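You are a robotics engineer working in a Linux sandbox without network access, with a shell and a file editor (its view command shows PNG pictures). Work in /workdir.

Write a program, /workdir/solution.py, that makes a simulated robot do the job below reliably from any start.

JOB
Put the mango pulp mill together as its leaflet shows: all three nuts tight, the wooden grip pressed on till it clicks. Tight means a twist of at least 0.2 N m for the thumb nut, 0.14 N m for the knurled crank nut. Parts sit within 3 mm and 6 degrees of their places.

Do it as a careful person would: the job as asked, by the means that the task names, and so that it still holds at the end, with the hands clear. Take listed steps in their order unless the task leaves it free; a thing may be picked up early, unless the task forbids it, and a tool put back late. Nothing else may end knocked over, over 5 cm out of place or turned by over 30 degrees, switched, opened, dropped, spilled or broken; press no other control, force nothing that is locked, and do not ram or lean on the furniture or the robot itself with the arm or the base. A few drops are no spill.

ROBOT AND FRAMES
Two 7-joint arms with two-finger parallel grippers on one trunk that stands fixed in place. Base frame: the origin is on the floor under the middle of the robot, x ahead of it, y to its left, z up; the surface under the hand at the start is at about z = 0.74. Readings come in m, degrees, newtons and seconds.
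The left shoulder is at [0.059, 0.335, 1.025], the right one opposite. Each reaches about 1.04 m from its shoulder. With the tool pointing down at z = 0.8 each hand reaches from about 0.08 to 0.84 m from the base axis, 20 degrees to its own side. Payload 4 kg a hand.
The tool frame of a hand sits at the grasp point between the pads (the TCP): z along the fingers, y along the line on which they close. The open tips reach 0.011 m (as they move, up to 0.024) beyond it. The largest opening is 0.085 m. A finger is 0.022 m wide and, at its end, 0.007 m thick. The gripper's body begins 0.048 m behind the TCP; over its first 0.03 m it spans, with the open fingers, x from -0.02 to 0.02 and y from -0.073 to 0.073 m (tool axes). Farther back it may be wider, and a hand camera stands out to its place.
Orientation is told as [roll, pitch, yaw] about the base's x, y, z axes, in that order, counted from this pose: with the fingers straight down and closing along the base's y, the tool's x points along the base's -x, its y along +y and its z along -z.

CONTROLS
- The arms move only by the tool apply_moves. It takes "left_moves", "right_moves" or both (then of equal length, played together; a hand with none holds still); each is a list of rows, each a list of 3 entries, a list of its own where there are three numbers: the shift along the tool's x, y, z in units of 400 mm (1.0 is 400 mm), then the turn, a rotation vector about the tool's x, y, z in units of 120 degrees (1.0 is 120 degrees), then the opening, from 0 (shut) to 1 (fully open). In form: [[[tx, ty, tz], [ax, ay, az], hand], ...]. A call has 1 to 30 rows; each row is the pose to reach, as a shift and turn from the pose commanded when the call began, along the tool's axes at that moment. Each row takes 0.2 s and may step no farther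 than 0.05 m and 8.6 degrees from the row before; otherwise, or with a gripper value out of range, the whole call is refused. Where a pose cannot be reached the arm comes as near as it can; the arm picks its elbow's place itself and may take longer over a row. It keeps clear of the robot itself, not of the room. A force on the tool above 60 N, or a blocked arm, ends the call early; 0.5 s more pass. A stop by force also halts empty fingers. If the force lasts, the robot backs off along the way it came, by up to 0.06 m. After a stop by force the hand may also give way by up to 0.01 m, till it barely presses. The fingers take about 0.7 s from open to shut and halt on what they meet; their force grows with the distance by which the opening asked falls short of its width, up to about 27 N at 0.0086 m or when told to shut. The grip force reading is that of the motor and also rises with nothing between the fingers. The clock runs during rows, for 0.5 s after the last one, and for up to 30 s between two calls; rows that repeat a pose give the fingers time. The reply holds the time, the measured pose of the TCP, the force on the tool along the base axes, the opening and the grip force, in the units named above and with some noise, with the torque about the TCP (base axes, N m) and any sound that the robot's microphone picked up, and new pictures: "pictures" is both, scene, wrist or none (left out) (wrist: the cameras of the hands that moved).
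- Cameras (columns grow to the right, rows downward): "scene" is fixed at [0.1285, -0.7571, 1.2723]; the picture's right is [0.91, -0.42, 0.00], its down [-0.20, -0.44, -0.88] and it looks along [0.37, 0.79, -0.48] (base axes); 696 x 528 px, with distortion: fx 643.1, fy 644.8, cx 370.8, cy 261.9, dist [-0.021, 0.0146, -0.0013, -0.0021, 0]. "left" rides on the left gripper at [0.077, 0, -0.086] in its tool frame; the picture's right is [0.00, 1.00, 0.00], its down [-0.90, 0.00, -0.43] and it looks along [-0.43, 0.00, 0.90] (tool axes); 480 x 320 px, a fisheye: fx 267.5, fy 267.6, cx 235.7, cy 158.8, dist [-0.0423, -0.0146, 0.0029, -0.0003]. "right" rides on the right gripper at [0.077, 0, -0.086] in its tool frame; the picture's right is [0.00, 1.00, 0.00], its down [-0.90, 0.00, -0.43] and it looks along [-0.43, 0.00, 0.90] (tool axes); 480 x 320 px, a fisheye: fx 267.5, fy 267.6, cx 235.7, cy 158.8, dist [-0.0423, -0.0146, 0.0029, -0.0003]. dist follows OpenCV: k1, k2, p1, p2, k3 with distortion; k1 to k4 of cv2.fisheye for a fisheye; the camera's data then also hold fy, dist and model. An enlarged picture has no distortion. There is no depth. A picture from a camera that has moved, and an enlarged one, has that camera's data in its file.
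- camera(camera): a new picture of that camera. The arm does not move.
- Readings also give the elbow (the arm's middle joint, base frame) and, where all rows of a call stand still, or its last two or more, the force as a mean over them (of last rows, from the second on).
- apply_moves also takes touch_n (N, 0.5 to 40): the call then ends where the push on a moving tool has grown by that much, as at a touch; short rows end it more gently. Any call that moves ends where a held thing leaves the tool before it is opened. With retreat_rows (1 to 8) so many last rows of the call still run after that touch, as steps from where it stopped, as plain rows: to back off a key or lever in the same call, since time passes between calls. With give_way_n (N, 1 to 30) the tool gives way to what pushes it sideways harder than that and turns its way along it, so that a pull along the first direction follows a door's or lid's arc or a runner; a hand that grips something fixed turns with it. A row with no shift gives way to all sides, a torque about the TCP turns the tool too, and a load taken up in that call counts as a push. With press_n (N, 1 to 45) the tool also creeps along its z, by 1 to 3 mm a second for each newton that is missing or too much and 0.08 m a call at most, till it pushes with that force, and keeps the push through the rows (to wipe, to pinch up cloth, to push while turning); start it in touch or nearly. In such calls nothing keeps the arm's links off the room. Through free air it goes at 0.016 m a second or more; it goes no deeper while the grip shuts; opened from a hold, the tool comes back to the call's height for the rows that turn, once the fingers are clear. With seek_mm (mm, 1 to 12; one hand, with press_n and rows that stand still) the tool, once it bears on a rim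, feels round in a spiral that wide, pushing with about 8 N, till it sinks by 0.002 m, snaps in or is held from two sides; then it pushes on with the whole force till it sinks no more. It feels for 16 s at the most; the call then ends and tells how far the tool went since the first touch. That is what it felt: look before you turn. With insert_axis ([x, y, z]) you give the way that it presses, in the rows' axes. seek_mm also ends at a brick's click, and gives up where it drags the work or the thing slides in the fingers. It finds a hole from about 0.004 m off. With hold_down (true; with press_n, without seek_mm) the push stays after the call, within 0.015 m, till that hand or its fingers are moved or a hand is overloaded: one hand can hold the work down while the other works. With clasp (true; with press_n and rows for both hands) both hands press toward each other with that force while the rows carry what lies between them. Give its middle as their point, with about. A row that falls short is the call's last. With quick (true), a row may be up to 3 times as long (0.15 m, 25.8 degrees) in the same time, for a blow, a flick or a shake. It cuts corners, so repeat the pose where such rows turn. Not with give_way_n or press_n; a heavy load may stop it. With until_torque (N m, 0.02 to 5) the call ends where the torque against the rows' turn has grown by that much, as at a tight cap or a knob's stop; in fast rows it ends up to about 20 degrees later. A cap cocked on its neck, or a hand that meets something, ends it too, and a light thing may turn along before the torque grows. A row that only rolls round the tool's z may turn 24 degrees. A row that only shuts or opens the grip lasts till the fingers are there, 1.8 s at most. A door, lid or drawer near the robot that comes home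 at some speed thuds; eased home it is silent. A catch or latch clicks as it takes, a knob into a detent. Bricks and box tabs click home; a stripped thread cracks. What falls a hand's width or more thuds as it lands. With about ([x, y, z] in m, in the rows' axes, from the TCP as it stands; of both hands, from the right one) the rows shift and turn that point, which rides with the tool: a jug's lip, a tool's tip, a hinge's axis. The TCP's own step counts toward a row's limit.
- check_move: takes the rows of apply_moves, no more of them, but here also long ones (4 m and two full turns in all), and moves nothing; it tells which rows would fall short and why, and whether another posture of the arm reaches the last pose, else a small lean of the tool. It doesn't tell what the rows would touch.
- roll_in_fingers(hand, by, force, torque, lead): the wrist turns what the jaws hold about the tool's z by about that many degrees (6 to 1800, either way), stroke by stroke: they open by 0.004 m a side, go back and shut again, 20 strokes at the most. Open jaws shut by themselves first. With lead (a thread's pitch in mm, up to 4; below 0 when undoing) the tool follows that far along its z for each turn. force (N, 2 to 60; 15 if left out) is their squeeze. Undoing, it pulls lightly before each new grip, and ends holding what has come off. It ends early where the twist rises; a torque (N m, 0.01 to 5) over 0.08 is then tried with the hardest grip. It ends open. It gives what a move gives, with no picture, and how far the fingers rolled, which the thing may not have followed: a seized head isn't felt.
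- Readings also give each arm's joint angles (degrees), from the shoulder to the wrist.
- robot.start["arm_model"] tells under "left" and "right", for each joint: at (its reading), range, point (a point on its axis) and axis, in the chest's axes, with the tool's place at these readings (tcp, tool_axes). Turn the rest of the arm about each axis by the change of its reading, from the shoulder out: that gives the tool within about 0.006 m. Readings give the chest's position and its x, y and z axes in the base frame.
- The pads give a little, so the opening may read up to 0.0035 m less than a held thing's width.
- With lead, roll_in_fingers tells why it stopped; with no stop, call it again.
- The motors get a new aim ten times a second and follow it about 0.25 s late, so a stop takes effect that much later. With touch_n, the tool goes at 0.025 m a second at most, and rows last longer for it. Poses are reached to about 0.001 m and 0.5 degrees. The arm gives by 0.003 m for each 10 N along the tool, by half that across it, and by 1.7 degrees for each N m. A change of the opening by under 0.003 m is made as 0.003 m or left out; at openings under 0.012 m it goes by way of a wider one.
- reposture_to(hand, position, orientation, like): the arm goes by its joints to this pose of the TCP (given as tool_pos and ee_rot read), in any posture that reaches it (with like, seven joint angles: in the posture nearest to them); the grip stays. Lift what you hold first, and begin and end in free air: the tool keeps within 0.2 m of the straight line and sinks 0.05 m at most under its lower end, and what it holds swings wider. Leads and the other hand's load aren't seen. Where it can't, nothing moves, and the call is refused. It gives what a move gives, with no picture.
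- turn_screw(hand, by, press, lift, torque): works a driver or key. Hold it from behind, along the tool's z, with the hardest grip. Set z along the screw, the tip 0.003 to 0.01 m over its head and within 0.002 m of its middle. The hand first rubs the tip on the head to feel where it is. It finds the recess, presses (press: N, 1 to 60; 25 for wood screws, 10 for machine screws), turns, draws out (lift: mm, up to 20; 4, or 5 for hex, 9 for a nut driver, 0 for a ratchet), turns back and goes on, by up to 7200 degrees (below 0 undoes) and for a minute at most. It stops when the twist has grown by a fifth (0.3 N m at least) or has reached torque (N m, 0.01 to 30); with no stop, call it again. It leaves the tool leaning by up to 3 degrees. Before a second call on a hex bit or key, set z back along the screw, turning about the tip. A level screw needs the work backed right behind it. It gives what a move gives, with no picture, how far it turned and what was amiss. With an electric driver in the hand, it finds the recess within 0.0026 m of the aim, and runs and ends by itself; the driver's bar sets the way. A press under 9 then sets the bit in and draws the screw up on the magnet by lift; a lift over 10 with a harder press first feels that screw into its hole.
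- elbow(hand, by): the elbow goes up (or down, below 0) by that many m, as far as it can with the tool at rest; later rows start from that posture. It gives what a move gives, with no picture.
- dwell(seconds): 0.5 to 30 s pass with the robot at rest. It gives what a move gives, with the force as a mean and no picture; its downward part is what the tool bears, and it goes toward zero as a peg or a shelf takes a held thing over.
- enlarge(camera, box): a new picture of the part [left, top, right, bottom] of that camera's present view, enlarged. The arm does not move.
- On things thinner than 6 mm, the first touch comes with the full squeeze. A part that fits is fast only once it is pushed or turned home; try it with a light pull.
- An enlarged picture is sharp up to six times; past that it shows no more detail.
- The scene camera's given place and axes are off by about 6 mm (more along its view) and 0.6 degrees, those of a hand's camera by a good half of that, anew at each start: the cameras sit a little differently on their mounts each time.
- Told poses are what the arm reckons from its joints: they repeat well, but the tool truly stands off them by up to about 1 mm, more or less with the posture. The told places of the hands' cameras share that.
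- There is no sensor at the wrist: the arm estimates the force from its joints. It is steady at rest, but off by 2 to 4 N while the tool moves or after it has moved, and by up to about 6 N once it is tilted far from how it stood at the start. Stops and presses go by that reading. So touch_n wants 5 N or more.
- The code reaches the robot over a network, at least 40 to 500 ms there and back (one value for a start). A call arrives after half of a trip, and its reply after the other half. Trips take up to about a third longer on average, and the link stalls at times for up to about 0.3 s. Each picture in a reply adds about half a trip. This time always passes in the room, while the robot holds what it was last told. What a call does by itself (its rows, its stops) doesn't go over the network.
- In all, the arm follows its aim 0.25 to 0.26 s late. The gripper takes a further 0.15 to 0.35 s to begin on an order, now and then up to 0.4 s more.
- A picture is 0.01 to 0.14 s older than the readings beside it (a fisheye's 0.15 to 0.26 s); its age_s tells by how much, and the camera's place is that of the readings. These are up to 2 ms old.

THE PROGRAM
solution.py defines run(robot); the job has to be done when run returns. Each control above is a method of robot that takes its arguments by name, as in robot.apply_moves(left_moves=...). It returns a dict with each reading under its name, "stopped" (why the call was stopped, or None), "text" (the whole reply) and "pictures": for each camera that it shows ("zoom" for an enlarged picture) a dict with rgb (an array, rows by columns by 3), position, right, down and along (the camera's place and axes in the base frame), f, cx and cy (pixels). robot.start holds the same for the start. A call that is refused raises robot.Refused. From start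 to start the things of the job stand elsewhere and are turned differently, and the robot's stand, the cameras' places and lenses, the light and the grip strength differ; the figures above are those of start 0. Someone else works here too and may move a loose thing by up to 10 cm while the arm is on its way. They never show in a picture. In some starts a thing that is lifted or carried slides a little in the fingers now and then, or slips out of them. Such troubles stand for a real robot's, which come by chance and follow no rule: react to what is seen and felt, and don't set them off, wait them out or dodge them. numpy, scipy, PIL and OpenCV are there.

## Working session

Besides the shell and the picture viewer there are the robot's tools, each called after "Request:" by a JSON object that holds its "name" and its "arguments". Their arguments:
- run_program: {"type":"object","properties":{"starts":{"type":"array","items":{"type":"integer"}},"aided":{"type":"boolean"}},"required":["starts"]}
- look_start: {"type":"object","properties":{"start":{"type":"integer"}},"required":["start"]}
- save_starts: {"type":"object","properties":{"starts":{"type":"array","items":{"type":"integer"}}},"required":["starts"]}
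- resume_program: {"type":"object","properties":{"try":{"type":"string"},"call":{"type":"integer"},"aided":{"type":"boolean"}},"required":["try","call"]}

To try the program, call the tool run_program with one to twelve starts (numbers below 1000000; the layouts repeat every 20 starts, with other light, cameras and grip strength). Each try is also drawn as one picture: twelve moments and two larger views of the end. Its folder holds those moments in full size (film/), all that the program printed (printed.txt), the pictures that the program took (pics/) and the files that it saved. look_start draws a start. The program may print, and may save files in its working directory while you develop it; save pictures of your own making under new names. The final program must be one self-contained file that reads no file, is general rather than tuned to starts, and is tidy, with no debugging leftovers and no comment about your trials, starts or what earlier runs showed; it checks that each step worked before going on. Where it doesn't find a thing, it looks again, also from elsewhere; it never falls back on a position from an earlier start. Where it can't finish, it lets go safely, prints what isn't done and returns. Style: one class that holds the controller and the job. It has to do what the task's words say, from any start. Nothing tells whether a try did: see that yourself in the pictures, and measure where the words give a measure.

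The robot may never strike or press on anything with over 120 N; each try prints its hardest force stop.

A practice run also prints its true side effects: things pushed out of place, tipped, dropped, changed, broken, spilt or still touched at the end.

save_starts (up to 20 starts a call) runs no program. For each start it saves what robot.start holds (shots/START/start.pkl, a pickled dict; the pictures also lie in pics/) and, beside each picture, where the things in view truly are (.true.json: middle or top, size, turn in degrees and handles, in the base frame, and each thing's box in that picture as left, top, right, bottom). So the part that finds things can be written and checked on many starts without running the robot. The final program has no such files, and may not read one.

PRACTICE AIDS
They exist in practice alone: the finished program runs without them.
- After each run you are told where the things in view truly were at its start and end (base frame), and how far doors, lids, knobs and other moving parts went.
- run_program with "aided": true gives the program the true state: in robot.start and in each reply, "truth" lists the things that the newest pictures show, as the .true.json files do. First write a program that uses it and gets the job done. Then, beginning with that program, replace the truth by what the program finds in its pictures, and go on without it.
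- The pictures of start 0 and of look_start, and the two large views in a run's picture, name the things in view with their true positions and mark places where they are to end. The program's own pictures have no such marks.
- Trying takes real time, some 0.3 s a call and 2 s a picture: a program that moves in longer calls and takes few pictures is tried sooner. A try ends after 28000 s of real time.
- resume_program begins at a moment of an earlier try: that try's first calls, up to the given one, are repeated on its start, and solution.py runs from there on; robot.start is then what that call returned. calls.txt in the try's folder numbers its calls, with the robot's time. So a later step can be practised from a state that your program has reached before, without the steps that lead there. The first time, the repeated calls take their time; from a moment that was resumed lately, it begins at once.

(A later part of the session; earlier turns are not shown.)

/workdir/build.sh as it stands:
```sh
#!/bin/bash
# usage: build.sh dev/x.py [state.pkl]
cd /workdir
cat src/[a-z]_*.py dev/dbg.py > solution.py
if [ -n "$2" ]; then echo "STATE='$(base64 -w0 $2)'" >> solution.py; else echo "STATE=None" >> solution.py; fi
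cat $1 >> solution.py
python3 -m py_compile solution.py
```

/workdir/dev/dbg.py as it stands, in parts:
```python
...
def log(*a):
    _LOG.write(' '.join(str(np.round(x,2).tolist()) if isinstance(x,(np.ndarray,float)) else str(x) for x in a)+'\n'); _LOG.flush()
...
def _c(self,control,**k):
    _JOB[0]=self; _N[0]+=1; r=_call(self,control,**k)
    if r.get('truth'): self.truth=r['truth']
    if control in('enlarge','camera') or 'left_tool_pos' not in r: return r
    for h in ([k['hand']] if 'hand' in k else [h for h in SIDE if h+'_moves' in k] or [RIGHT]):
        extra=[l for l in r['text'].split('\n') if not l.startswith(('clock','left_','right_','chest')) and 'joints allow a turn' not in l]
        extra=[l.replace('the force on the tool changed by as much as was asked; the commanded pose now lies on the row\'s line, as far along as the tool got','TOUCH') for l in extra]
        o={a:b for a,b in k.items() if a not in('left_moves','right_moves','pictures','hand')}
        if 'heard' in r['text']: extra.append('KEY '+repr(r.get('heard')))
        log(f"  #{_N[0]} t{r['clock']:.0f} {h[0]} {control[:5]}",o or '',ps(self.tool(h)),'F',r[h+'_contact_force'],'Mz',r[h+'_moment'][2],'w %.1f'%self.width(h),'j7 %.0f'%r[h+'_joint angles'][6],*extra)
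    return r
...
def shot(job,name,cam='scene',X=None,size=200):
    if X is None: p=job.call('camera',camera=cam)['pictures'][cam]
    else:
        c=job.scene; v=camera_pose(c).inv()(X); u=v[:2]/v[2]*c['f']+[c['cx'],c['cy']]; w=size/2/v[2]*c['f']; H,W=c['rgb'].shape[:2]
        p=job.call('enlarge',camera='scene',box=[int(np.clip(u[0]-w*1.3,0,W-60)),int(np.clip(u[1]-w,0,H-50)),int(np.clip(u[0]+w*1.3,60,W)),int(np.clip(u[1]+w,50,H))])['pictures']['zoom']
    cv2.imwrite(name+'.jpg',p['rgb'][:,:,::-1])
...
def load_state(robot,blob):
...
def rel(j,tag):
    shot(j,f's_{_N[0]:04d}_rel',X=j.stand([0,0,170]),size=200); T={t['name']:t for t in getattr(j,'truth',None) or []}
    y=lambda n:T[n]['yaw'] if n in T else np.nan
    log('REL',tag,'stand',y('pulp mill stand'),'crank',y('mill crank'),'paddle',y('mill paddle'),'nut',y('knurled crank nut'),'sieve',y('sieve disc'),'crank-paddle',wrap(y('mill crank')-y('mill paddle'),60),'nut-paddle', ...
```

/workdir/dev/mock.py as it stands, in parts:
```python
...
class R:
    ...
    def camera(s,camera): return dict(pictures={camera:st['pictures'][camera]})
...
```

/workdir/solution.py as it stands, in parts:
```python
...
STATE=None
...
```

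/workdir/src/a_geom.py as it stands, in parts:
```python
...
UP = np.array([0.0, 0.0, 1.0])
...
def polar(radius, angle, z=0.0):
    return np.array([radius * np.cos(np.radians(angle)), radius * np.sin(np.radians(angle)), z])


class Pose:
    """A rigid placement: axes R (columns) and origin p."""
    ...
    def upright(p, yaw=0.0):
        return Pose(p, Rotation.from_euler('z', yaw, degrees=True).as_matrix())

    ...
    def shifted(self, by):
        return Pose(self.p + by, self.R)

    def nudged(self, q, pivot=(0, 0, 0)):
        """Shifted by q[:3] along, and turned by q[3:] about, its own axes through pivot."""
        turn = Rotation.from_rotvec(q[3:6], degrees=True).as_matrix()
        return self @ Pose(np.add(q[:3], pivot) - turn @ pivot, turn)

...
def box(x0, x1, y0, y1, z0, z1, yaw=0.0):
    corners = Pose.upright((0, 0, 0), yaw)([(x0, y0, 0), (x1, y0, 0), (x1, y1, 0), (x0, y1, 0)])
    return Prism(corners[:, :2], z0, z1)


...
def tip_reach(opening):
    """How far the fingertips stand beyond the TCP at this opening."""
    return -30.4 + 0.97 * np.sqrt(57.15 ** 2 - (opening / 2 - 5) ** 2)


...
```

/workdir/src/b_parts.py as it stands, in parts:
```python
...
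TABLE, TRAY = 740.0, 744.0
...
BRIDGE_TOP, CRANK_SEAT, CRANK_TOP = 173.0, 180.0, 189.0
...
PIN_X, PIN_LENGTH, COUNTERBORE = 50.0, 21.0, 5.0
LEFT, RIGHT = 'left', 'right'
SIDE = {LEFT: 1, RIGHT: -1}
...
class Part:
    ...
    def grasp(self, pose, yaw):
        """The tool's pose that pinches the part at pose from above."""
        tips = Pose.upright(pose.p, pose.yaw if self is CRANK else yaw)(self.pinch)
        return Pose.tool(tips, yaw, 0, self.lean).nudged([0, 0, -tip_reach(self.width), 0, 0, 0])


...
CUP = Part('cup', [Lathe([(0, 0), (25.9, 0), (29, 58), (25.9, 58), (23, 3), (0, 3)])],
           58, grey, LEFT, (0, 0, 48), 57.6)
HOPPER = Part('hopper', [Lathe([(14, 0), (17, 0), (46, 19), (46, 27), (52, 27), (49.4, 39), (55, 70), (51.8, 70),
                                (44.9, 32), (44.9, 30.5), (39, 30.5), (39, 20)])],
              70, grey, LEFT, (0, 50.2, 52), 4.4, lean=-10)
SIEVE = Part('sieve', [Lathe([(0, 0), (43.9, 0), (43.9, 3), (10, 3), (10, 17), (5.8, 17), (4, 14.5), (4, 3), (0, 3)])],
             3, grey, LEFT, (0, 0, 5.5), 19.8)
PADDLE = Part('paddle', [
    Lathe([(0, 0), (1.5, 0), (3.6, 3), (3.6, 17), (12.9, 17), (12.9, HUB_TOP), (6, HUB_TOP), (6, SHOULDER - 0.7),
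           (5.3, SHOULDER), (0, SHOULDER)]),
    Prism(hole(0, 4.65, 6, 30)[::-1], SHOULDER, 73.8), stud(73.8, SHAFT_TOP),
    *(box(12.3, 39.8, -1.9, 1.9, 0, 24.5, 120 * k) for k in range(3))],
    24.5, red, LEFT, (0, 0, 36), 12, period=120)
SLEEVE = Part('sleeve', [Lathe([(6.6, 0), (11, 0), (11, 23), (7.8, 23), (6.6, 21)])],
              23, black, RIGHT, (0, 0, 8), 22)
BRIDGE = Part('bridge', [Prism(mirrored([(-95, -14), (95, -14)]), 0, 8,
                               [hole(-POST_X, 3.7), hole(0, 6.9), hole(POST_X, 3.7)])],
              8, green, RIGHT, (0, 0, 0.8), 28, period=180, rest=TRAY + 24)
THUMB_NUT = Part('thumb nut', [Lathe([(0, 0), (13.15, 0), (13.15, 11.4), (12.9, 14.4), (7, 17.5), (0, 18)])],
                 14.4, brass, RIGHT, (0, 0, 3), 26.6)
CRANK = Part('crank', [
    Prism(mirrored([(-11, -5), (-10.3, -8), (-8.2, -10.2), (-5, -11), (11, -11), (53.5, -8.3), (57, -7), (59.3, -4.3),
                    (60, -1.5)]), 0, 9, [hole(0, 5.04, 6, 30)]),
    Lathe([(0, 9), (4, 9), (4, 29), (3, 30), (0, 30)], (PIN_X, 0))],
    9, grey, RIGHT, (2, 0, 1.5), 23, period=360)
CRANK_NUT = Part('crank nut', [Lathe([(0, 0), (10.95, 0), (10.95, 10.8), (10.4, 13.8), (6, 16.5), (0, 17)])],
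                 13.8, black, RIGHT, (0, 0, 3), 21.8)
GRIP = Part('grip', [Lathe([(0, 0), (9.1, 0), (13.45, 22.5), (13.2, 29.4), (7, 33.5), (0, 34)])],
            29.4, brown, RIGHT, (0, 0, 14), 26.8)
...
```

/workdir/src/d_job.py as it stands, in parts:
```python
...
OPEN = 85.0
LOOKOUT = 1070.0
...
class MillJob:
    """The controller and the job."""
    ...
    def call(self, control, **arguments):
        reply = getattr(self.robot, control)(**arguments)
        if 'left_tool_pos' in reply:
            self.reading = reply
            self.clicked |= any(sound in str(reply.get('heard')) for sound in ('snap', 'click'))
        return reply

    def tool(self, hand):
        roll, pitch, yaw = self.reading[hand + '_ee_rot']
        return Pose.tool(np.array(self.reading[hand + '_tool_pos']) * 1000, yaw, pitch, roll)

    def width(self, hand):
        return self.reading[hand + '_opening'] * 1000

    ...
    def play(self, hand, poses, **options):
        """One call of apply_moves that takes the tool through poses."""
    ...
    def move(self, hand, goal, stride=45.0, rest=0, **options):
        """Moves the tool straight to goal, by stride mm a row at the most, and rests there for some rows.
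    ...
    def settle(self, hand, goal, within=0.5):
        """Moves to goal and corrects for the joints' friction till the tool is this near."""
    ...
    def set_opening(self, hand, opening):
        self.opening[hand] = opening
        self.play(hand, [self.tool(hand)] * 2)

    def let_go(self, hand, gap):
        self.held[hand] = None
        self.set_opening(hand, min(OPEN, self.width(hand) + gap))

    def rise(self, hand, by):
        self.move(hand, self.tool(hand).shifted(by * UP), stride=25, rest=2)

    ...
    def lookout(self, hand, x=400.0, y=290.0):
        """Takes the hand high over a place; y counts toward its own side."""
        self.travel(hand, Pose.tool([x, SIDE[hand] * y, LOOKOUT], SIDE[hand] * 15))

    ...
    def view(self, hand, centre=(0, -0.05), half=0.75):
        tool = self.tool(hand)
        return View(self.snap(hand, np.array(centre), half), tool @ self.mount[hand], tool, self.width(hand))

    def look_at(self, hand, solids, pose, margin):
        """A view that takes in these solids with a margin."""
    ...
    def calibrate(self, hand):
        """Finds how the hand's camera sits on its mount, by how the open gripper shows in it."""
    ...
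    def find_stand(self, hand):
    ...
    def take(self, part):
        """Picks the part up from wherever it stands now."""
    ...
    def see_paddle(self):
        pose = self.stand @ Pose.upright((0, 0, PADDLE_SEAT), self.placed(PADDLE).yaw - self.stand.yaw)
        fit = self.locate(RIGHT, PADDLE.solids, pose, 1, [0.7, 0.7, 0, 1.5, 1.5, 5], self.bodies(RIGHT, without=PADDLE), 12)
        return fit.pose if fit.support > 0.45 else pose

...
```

```bash
cd /workdir && sed -i 's/Lathe(\[(0, 0), (10.95, 0), (10.95, 10.8), (10.4, 13.8), (6, 16.5), (0, 17)\])/Lathe([(0, 0), (10.4, 0), (10.4, 13.7), (6, 16.5), (0, 17)])/; s/13.8, black, RIGHT/13.7, black, RIGHT/' src/b_parts.py && grep -n "CRANK_NUT = " -A1 src/b_parts.py
python3 - <<'E'
s=open('/workdir/dev/dbg.py').read()
s=s.replace("""'j7 %.0f'%r[h+'_joint angles'][6],*extra)""","""'j67 %.0f %.0f'%tuple(r[h+'_joint angles'][5:]),'el %.0f %.0f %.0f'%tuple(1000*np.array(r[h+'_elbow'])),*extra)""")
s+='''
def keep(j,v,tag):
    cv2.imwrite(f'k_{tag}.jpg',v.rgb.astype(np.uint8)[:,:,::-1],[1,97]); pickle.dump((v.f,v.centre,v.camera.p,v.camera.R,v.tool.p,v.tool.R,v.width,getattr(j,'truth',None)),open(f'k_{tag}.pkl','wb'))
'''
open('/workdir/dev/dbg.py','w').write(s)
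E
cat > dev/z1.py <<'E'
def spin(j,a,**k):
    T=j.tool(RIGHT); n=int(abs(a)/5)+1
    return j.play(RIGHT,[Pose(T.p,Pose.upright((0,0,0),a*min(1,(i+1)/n)).R@T.R) for i in range(n+2)],**k)
def centring(robot):
    j=load_state(robot,STATE); _N[0]=258; j.opening={LEFT:11,RIGHT:34}; rel(j,'start')
    fork=j.tool(LEFT); axis=j.tool(RIGHT).p
    for trial,(back,fw,F) in enumerate([(100,14,7),(80,12,5)]):
        j.opening[RIGHT]=34
        j.settle(RIGHT,CRANK_NUT.grasp(Pose([*axis[:2],TABLE+CRANK_TOP]),-110),0.7); j.set_opening(RIGHT,0); rel(j,'gripped')
        for k in range(back//20): spin(j,20); rel(j,f'ccw {20*k+20}')
        spin(j,-fw/2); rel(j,'cw'); spin(j,-fw/2); rel(j,'cw')
        f=j.see_paddle(); log('SEEN paddle',f.yaw)
        j.move(LEFT,fork.shifted(-8*UP),stride=1.3,touch_n=F); rel(j,'pressed')
        if trial==0:
            for k in range(4): spin(j,-15); rel(j,'cw loaded')
        j.call('roll_in_fingers',hand=RIGHT,by=400,lead=1.0,torque=0.25); j.opening[RIGHT]=j.width(RIGHT); rel(j,'tight')
        j.move(LEFT,fork,stride=3,rest=2); rel(j,'released')
        f=j.see_paddle(); log('SEEN paddle',f.yaw)
        j.call('roll_in_fingers',hand=RIGHT,by=400,lead=1.0,torque=0.25); j.opening[RIGHT]=j.width(RIGHT); rel(j,'tight again')
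def elbows(j):
    j.lookout(RIGHT,400,340)
    for (sx,sy),up in (((350,24),0),((350,24),1),((370,-42),1),((420,68),1),((580,-35),1)):
        log('FORK',sx,sy,up)
        heading=float(np.degrees(np.arccos(np.clip((400-sx)/368,-0.55,0.1))))
        tips=np.array([sx,sy,TABLE])+polar(PIN_X-6,heading,CRANK_TOP+13.5+25)
        fork=Pose.tool(tips,heading+180,-75).nudged([0,0,-tip_reach(10),0,0,0]); out=polar(1,heading)
        raised,parked=Pose([*(fork.p+130*out)[:2],1060],fork.R),Pose.tool([400,340,LOOKOUT],heading+180)
        try:
            j.opening[LEFT]=30; j.move(LEFT,parked)
            for goal in (Pose.tool((parked.p+raised.p)/2,heading+180,-37),raised,fork.shifted(70*out+20*UP),fork.shifted(25*out),fork):
                j.move(LEFT,goal); log('   J',j.reading['left_joint angles'])
                if up: j.call('elbow',hand=LEFT,by=0.2); log('   J',j.reading['left_joint angles'])
                elif j.reading['left_elbow'][1]>0.62: break
            shot(j,f's_fork{sx}_{up}')
            j.move(LEFT,raised); j.move(LEFT,parked)
        except Exception as e: log('ERR',e); j.call('elbow',hand=LEFT,by=0.2); j.move(LEFT,parked)
def tilts(j):
    j.lookout(LEFT,400,340); j.opening[RIGHT]=22
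    for yaw,pitch in ((-90,30),(-90,38),(-90,45),(-90,52),(-270,-50),(-270,-56),(-270,-62)):
        T=Pose.tool([330,-60,TABLE],yaw,pitch).nudged([0,0,-tip_reach(22),0,0,0]); log('TILT',yaw,pitch,'cam',(T@j.mount[RIGHT]).p)
        try:
            j.move(RIGHT,Pose.tool([330,-150,900],yaw)); j.move(RIGHT,T.shifted(70*UP),rest=2); j.move(RIGHT,T,stride=3,touch_n=7); log('  TIP HEIGHT',j.tool(RIGHT).p[2]-T.p[2]); shot(j,f's_tilt{pitch}',X=T([0,0,-50]),size=250); j.rise(RIGHT,70)
        except Exception as e: log('ERR',e)
NAMES={'cup':'pulp cup','hopper':'mill hopper','sieve':'sieve disc','paddle':'mill paddle','sleeve':'shaft sleeve','bridge':'mill bridge','thumb nut':'thumb nut','crank':'mill crank','crank nut':'knurled crank nut','grip':'crank grip'}
def drops(j,seed):
    rng=np.random.default_rng(seed); j.calibrate(RIGHT); j.calibrate(LEFT); j.find_stand(LEFT); j.lookout(LEFT,y=340)
    for n,part in enumerate([SLEEVE,THUMB_NUT,THUMB_NUT,CRANK_NUT,GRIP,CRANK,BRIDGE,PADDLE,SIEVE,CUP,HOPPER]):
        h=part.hand
        try:
            if part is PADDLE: j.lookout(RIGHT,y=340)
            j.take(part); T=j.tool(h); height=rng.uniform(50,110); pitch=rng.choice([0,25,45,-35]) if part.radius<35 or part is PADDLE else rng.choice([0,10])
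            j.rise(h,height); j.move(h,Pose.tool(j.tool(h).p,T.yaw,pitch,j.reading[h+'_ee_rot'][0]+rng.uniform(-6,6)),rest=2); j.let_go(h,25); j.call('dwell',seconds=2)
            j.opening[h]=OPEN; j.move(h,Pose.tool([*T.p[:2],1000],SIDE[h]*15)); j.move(h,Pose.tool([T.p[0]+40,T.p[1],LOOKOUT],SIDE[h]*15),rest=3); v=j.view(h); keep(j,v,f'{n}_wide')
            c=sorted([t for t in j.truth if t['name']==NAMES[part.name]],key=lambda t:np.linalg.norm(np.array(t['centre'][:2])*1e3-T.p[:2]))
            log('DROP',part.name,'h %.0f pitch %.0f'%(height,pitch),[(np.round(np.array(t['centre'])*1e3-[*T.p[:2],TABLE]).tolist(),t['yaw'],t['tilt']) for t in c])
            if c:
                P=np.array(c[0]['centre'])*1e3; ball=[box(*[s*max(part.radius,part.height/2)*1.1 for s in (-1,1)*3])]
                keep(j,j.look_at(h,ball,Pose(P),8),f'{n}_far')
                j.move(h,Pose.tool([P[0]+30,P[1],max(880,P[2]+110)],SIDE[h]*25),rest=3); keep(j,j.look_at(h,ball,Pose(P),8),f'{n}_near')
        except Exception as e: log('ERR',part.name,e)
def run(robot):
    if robot.start['clock']>5: return centring(robot)
    j=MillJob(robot); j.truth=robot.start['truth']; x=[t for t in j.truth if 'stand' in t['name']][0]['centre'][0]
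    if x>0.7: elbows(j); tilts(j)
    else: drops(j,int(x*1000))
E
ls runs/017_start9/state*; ./build.sh dev/z1.py runs/017_start9/state_0225_9.pkl
```

```text
97:CRANK_NUT = Part('crank nut', [Lathe([(0, 0), (10.4, 0), (10.4, 13.7), (6, 16.5), (0, 17)])],
98-                 13.7, black, RIGHT, (0, 0, 3), 21.8)
runs/017_start9/state_0024_0.pkl
runs/017_start9/state_0057_1.pkl
runs/017_start9/state_0075_2.pkl
runs/017_start9/state_0092_3.pkl
runs/017_start9/state_0110_4.pkl
runs/017_start9/state_0142_5.pkl
runs/017_start9/state_0160_6.pkl
runs/017_start9/state_0186_7.pkl
runs/017_start9/state_0208_8.pkl
runs/017_start9/state_0225_9.pkl
runs/017_start9/state_0265_10.pkl
runs/017_start9/state_0298_10.pkl
runs/017_start9/state_0307_11.pkl
```

```bash
cd /workdir && python3 - <<'E'
s=open('dev/z1.py').read()
s=s.replace("((580,-35),1)","((520,-35),1)").replace("((-90,30),(-90,38),(-90,45),(-90,52),(-270,-50),(-270,-56),(-270,-62))","((-180,30),(-180,38),(-180,45),(-180,52),(0,-50),(0,-56),(0,-62))")
s=s.replace("T=Pose.tool([330,-60,TABLE]","T=Pose.tool([420,-420,TABLE]").replace("Pose.tool([330,-150,900],yaw)","Pose.tool([420,-420,900],yaw)").replace("if x>0.7:","if x<0.355:")
open('dev/z1.py','w').write(s)
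E
./build.sh dev/z1.py runs/017_start9/state_0225_9.pkl
```

```text
(no output)
```

Request:
{"name": "run_program", "arguments": {"starts": [19,20,25,26,34,37], "aided": true}}

```text
start 19: the program ran to its end; ended at 156 s after 89 calls; force stops 0; side effects: none; picture: runs/018_start19/film.png
truly, at the start (base frame, m): pulp mill stand middle [0.35, 0.024, 0.832], turned 169.0 degrees; pulp cup middle [0.312, 0.2, 0.773], turned -85.0 degrees; mill hopper middle [0.456, 0.337, 0.779], turned -85.0 degrees; sieve disc middle [0.312, 0.325, 0.752], turned -85.0 degrees; mill paddle middle [0.442, 0.203, 0.787], turned -85.0 degrees; shaft sleeve middle [0.416, -0.134, 0.755], turned -98.0 degrees; mill bridge middle [0.479, -0.229, 0.772], turned -98.0 degrees; mill crank middle [0.402, -0.233, 0.759], turned -98.0 degrees; thumb nut middle [0.297, -0.123, 0.753], turned -98.0 degrees; thumb nut middle [0.287, -0.192, 0.753], turned -98.0 degrees; knurled crank nut middle [0.276, -0.271, 0.752], turned -98.0 degrees; crank grip middle [0.333, -0.294, 0.761], turned -98.0 degrees; mill bowl tray middle [0.391, 0.276, 0.747], turned -85.0 degrees; pulp mill leaflet middle [0.705, -0.006, 0.873], turned -94.0 degrees; mill crank tray middle [0.38, -0.215, 0.754], turned -98.0 degrees
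truly, at the end (base frame, m): pulp mill stand middle [0.35, 0.024, 0.832], turned 169.0 degrees; pulp cup middle [0.312, 0.2, 0.773], turned -85.0 degrees; mill hopper middle [0.456, 0.337, 0.779], turned -85.0 degrees; sieve disc middle [0.312, 0.325, 0.752], turned -85.0 degrees; mill paddle middle [0.442, 0.203, 0.787], turned -85.0 degrees; shaft sleeve middle [0.416, -0.134, 0.755], turned -98.0 degrees; mill bridge middle [0.479, -0.229, 0.772], turned -98.0 degrees; mill crank middle [0.402, -0.233, 0.759], turned -98.0 degrees; thumb nut middle [0.297, -0.123, 0.753], turned -98.0 degrees; thumb nut middle [0.287, -0.192, 0.753], turned -98.0 degrees; knurled crank nut middle [0.276, -0.271, 0.752], turned -98.0 degrees; crank grip middle [0.333, -0.294, 0.761], turned -98.0 degrees; mill crank tray middle [0.38, -0.215, 0.754], turned -98.0 degrees; ripe mango bottle middle [0.485, -0.66, 0.814], turned -40.0 degrees; mill bowl tray middle [0.391, 0.276, 0.747], turned -85.0 degrees; green mango bottle middle [0.485, -0.745, 0.814], turned -15.0 degrees

start 20: the program ran to its end; ended at 385 s after 227 calls; force stops 0; side effects: none; picture: runs/018_start20/film.png
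truly, at the start (base frame, m): pulp mill stand middle [0.506, -0.012, 0.832], turned -7.0 degrees; pulp cup middle [0.417, 0.249, 0.773], turned -90.0 degrees; mill hopper middle [0.572, 0.374, 0.779], turned -90.0 degrees; sieve disc middle [0.427, 0.374, 0.752], turned -90.0 degrees; mill paddle middle [0.547, 0.241, 0.787], turned -90.0 degrees; shaft sleeve middle [0.51, -0.181, 0.755], turned -92.0 degrees; mill bridge middle [0.582, -0.269, 0.772], turned -92.0 degrees; mill crank middle [0.507, -0.28, 0.759], turned -92.0 degrees; thumb nut middle [0.39, -0.182, 0.753], turned -92.0 degrees; thumb nut middle [0.388, -0.252, 0.753], turned -92.0 degrees; knurled crank nut middle [0.385, -0.332, 0.752], turned -92.0 degrees; crank grip middle [0.444, -0.349, 0.761], turned -92.0 degrees; mill bowl tray middle [0.502, 0.319, 0.747], turned -90.0 degrees; mill crank tray middle [0.482, -0.265, 0.754], turned -92.0 degrees; pulp mill leaflet middle [0.791, -0.051, 0.873], turned -83.0 degrees
truly, at the end (base frame, m): pulp mill stand middle [0.506, -0.012, 0.832], turned -7.0 degrees; pulp cup middle [0.401, 0.23, 0.773], turned -89.0 degrees; mill hopper middle [0.551, 0.376, 0.779], turned -94.0 degrees; sieve disc middle [0.427, 0.374, 0.752], turned -89.0 degrees; mill paddle middle [0.528, 0.23, 0.787], turned -93.0 degrees; shaft sleeve middle [0.496, -0.17, 0.755], turned -89.0 degrees; mill bridge middle [0.581, -0.268, 0.772], turned -92.0 degrees; mill crank middle [0.509, -0.266, 0.759], turned -92.0 degrees; thumb nut middle [0.362, -0.172, 0.753], turned -47.0 degrees; thumb nut middle [0.415, -0.267, 0.753], turned -60.0 degrees; knurled crank nut middle [0.419, -0.338, 0.755], turned -105.0 degrees; crank grip middle [0.51, -0.348, 0.757],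 turned -114.0 degrees; mill bowl tray middle [0.502, 0.319, 0.747], turned -90.0 degrees; mill crank tray middle [0.482, -0.265, 0.754], turned -92.0 degrees

start 25: the program ran to its end; ended at 376 s after 248 calls; force stops 0; side effects: none; picture: runs/018_start25/film.png
truly, at the start (base frame, m): pulp mill stand middle [0.43, -0.043, 0.832], turned -19.0 degrees; pulp cup middle [0.408, 0.157, 0.773], turned -91.0 degrees; mill hopper middle [0.566, 0.279, 0.779], turned -91.0 degrees; sieve disc middle [0.421, 0.282, 0.752], turned -91.0 degrees; mill paddle middle [0.538, 0.147, 0.787], turned -91.0 degrees; shaft sleeve middle [0.511, -0.262, 0.755], turned -91.0 degrees; mill bridge middle [0.584, -0.348, 0.772], turned -91.0 degrees; mill crank middle [0.509, -0.361, 0.759], turned -91.0 degrees; thumb nut middle [0.39, -0.265, 0.753], turned -91.0 degrees; thumb nut middle [0.39, -0.335, 0.753], turned -91.0 degrees; knurled crank nut middle [0.389, -0.415, 0.752], turned -91.0 degrees; crank grip middle [0.448, -0.431, 0.761], turned -91.0 degrees; mill crank tray middle [0.484, -0.347, 0.754], turned -91.0 degrees; mill bowl tray middle [0.495, 0.225, 0.747], turned -91.0 degrees; pulp mill leaflet middle [0.792, 0.012, 0.873], turned -96.0 degrees
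truly, at the end (base frame, m): pulp mill stand middle [0.43, -0.043, 0.832], turned -19.0 degrees; pulp cup middle [0.408, 0.157, 0.773], turned -94.0 degrees; mill hopper middle [0.55, 0.278, 0.779], turned -89.0 degrees; sieve disc middle [0.422, 0.281, 0.752], turned -87.0 degrees; mill paddle middle [0.497, 0.139, 0.791], turned -100.0 degrees; shaft sleeve middle [0.519, -0.25, 0.755], turned -93.0 degrees; mill bridge middle [0.583, -0.348, 0.772], turned -92.0 degrees; mill crank middle [0.513, -0.342, 0.759], turned -97.0 degrees; thumb nut middle [0.361, -0.255, 0.753], turned -68.0 degrees; thumb nut middle [0.404, -0.342, 0.753], turned -97.0 degrees; knurled crank nut middle [0.391, -0.409, 0.752], turned -95.0 degrees; crank grip middle [0.481, -0.409, 0.757], turned -65.0 degrees; mill bowl tray middle [0.495, 0.225, 0.747], turned -91.0 degrees; mill crank tray middle [0.485, -0.347, 0.754], turned -91.0 degrees; pulp mill leaflet middle [0.792, 0.012, 0.873], turned -96.0 degrees

start 26: the program ran to its end; ended at 411 s after 225 calls; force stops 0; side effects: none; picture: runs/018_start26/film.png
truly, at the start (base frame, m): pulp mill stand middle [0.459, -0.008, 0.832], turned -19.0 degrees; pulp cup middle [0.412, 0.205, 0.773], turned -89.0 degrees; mill hopper middle [0.565, 0.332, 0.779], turned -89.0 degrees; sieve disc middle [0.42, 0.33, 0.752], turned -89.0 degrees; mill paddle middle [0.542, 0.2, 0.787], turned -89.0 degrees; shaft sleeve middle [0.5, -0.202, 0.755], turned -93.0 degrees; mill bridge middle [0.57, -0.292, 0.772], turned -93.0 degrees; mill crank middle [0.494, -0.301, 0.759], turned -93.0 degrees; thumb nut middle [0.38, -0.2, 0.753], turned -93.0 degrees; thumb nut middle [0.376, -0.27, 0.753],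 turned -93.0 degrees; knurled crank nut middle [0.371, -0.35, 0.752], turned -93.0 degrees; crank grip middle [0.43, -0.369, 0.761], turned -93.0 degrees; mill bowl tray middle [0.496, 0.276, 0.747], turned -89.0 degrees; pulp mill leaflet middle [0.802, 0.054, 0.873], turned -86.0 degrees; mill crank tray middle [0.47, -0.286, 0.754], turned -93.0 degrees
truly, at the end (base frame, m): pulp mill stand middle [0.459, -0.008, 0.832], turned -19.0 degrees; pulp cup middle [0.398, 0.186, 0.773], turned -90.0 degrees; mill hopper middle [0.532, 0.339, 0.784], turned -92.0 degrees; sieve disc middle [0.42, 0.331, 0.752], turned -88.0 degrees; mill paddle middle [0.482, 0.222, 0.787], turned -102.0 degrees; shaft sleeve middle [0.5, -0.204, 0.755], turned -85.0 degrees; mill bridge middle [0.57, -0.298, 0.772], turned -93.0 degrees; mill crank middle [0.499, -0.289, 0.759], turned -92.0 degrees; thumb nut middle [0.38, -0.2, 0.753], turned -87.0 degrees; thumb nut middle [0.364, -0.264, 0.753], turned -79.0 degrees; knurled crank nut middle [0.363, -0.343, 0.752], turned -90.0 degrees; crank grip middle [0.434, -0.37, 0.757], turned -120.0 degrees; mill bowl tray middle [0.496, 0.276, 0.747], turned -89.0 degrees; mill crank tray middle [0.47, -0.286, 0.754], turned -93.0 degrees; pulp mill leaflet middle [0.802, 0.054, 0.873], turned -86.0 degrees

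start 34: the program ran to its end; ended at 377 s after 235 calls; force stops 0; side effects: none; picture: runs/018_start34/film.png
truly, at the start (base frame, m): pulp mill stand middle [0.421, -0.023, 0.832], turned 163.0 degrees; pulp cup middle [0.399, 0.158, 0.773], turned -92.0 degrees; mill hopper middle [0.558, 0.278, 0.779], turned -92.0 degrees; sieve disc middle [0.413, 0.282, 0.752], turned -92.0 degrees; mill paddle middle [0.529, 0.146, 0.787], turned -92.0 degrees; shaft sleeve middle [0.486, -0.218, 0.755], turned -89.0 degrees; mill bridge middle [0.563, -0.302, 0.772], turned -89.0 degrees; mill crank middle [0.488, -0.317, 0.759], turned -89.0 degrees; thumb nut middle [0.366, -0.225, 0.753], turned -89.0 degrees; thumb nut middle [0.368, -0.295, 0.753], turned -89.0 degrees; knurled crank nut middle [0.369, -0.375, 0.752], turned -89.0 degrees; crank grip middle [0.43, -0.389, 0.761], turned -89.0 degrees; mill crank tray middle [0.463, -0.303, 0.754], turned -89.0 degrees; mill bowl tray middle [0.486, 0.225, 0.747], turned -92.0 degrees; ripe mango bottle middle [0.585, -0.71, 0.814], turned -40.0 degrees; pulp mill leaflet middle [0.78, -0.045, 0.873], turned -84.0 degrees
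truly, at the end (base frame, m): pulp mill stand middle [0.421, -0.023, 0.832], turned 163.0 degrees; pulp cup middle [0.422, 0.179, 0.773], turned -90.0 degrees; mill hopper middle [0.54, 0.279, 0.779], turned -93.0 degrees; sieve disc middle [0.415, 0.279, 0.752], turned -88.0 degrees; mill paddle middle [0.493, 0.136, 0.792], turned -92.0 degrees; shaft sleeve middle [0.467, -0.209, 0.755], turned -96.0 degrees; mill bridge middle [0.565, -0.306, 0.772], turned -89.0 degrees; mill crank middle [0.487, -0.309, 0.759], turned -89.0 degrees; thumb nut middle [0.365, -0.227, 0.753], turned -103.0 degrees; thumb nut middle [0.347, -0.271, 0.753], turned -105.0 degrees; knurled crank nut middle [0.382, -0.381, 0.752], turned -97.0 degrees; crank grip middle [0.428, -0.39, 0.761], turned -99.0 degrees; mill bowl tray middle [0.486, 0.225, 0.747], turned -92.0 degrees; mill crank tray middle [0.463, -0.303, 0.754], turned -89.0 degrees; pulp mill leaflet middle [0.78, -0.045, 0.873], turned -84.0 degrees

start 37: the program ran to its end; ended at 377 s after 227 calls; force stops 0; side effects: none; picture: runs/018_start37/film.png
truly, at the start (base frame, m): pulp mill stand middle [0.506, -0.038, 0.832], turned 4.0 degrees; pulp cup middle [0.397, 0.187, 0.773], turned -94.0 degrees; mill hopper middle [0.561, 0.3, 0.779], turned -94.0 degrees; sieve disc middle [0.416, 0.311, 0.752], turned -94.0 degrees; mill paddle middle [0.526, 0.17, 0.787], turned -94.0 degrees; shaft sleeve middle [0.523, -0.25, 0.755], turned -99.0 degrees; mill bridge middle [0.584, -0.346, 0.772], turned -99.0 degrees; mill crank middle [0.507, -0.348, 0.759], turned -99.0 degrees; thumb nut middle [0.404, -0.235, 0.753], turned -99.0 degrees; thumb nut middle [0.393, -0.305,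 0.753], turned -99.0 degrees; knurled crank nut middle [0.38, -0.384, 0.752], turned -99.0 degrees; crank grip middle [0.437, -0.408, 0.761], turned -99.0 degrees; mill bowl tray middle [0.487, 0.25, 0.747], turned -94.0 degrees; mill crank tray middle [0.485, -0.33, 0.754], turned -99.0 degrees; pulp mill leaflet middle [0.762, -0.058, 0.873], turned -91.0 degrees
truly, at the end (base frame, m): pulp mill stand middle [0.506, -0.038, 0.832], turned 4.0 degrees; pulp cup middle [0.378, 0.168, 0.773], turned -88.0 degrees; mill hopper middle [0.545, 0.325, 0.779], turned -94.0 degrees; sieve disc middle [0.416, 0.31, 0.752], turned -92.0 degrees; mill paddle middle [0.5, 0.158, 0.787], turned -93.0 degrees; shaft sleeve middle [0.507, -0.237, 0.755], turned -94.0 degrees; mill bridge middle [0.582, -0.345, 0.772], turned -101.0 degrees; mill crank middle [0.511, -0.331, 0.759], turned -99.0 degrees; thumb nut middle [0.407, -0.253, 0.753], turned -63.0 degrees; thumb nut middle [0.389, -0.299, 0.753], turned -94.0 degrees; knurled crank nut middle [0.381, -0.394, 0.752], turned -106.0 degrees; crank grip middle [0.451, -0.417, 0.761], turned -87.0 degrees; mill bowl tray middle [0.487, 0.25, 0.747], turned -94.0 degrees; mill crank tray middle [0.485, -0.33, 0.754], turned -99.0 degrees
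```

Request:
{"name": "resume_program", "arguments": {"try": "017_start9", "call": 258, "aided": true}}

```text
start 9: the program ran to its end; ended at 1139 s after 61 calls; force stops 0; side effects: none; picture: runs/019_start9/film.png
truly, at the start (base frame, m): pulp mill stand middle [0.55, 0.01, 0.832], turned 52.0 degrees; pulp cup middle [0.454, 0.234, 0.773], turned -91.0 degrees; mill hopper middle [0.612, 0.355, 0.779], turned -91.0 degrees; sieve disc middle [0.467, 0.358, 0.752], turned -91.0 degrees; mill paddle middle [0.583, 0.223, 0.787], turned -91.0 degrees; shaft sleeve middle [0.555, -0.191, 0.755], turned -83.0 degrees; mill bridge middle [0.639, -0.267, 0.772], turned -83.0 degrees; mill crank middle [0.567, -0.289, 0.759], turned -83.0 degrees; thumb nut middle [0.437, -0.21, 0.753], turned -83.0 degrees; thumb nut middle [0.445, -0.279, 0.753], turned -83.0 degrees; knurled crank nut middle [0.454, -0.359, 0.752], turned -83.0 degrees; crank grip middle [0.515, -0.367, 0.761], turned -83.0 degrees; mill crank tray middle [0.54, -0.278, 0.754], turned -83.0 degrees; mill bowl tray middle [0.54, 0.302, 0.747], turned -91.0 degrees
truly, at the end (base frame, m): pulp mill stand middle [0.518, 0.01, 0.832], turned 51.0 degrees; pulp cup middle [0.519, 0.009, 0.783], turned -30.0 degrees; mill hopper middle [0.518, 0.01, 0.854], turned -30.0 degrees; sieve disc middle [0.518, 0.01, 0.858], turned -29.0 degrees; mill paddle middle [0.525, 0.007, 0.896], turned -24.0 degrees; shaft sleeve middle [0.517, 0.011, 0.892], turned -109.0 degrees; mill bridge middle [0.518, 0.01, 0.909], turned 51.0 degrees; mill crank middle [0.51, 0.034, 0.935], turned 107.0 degrees; thumb nut middle [0.468, -0.052, 0.922], turned -113.0 degrees; thumb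 nut middle [0.568, 0.073, 0.922], turned -115.0 degrees; knurled crank nut middle [0.517, 0.01, 0.937], turned -178.0 degrees; crank grip middle [0.515, -0.367, 0.761], turned -83.0 degrees; mill bowl tray middle [0.54, 0.302, 0.747], turned -91.0 degrees; pulp mill leaflet middle [0.837, 0.056, 0.873], turned -97.0 degrees; mill crank tray middle [0.54, -0.278, 0.754], turned -83.0 degrees
```

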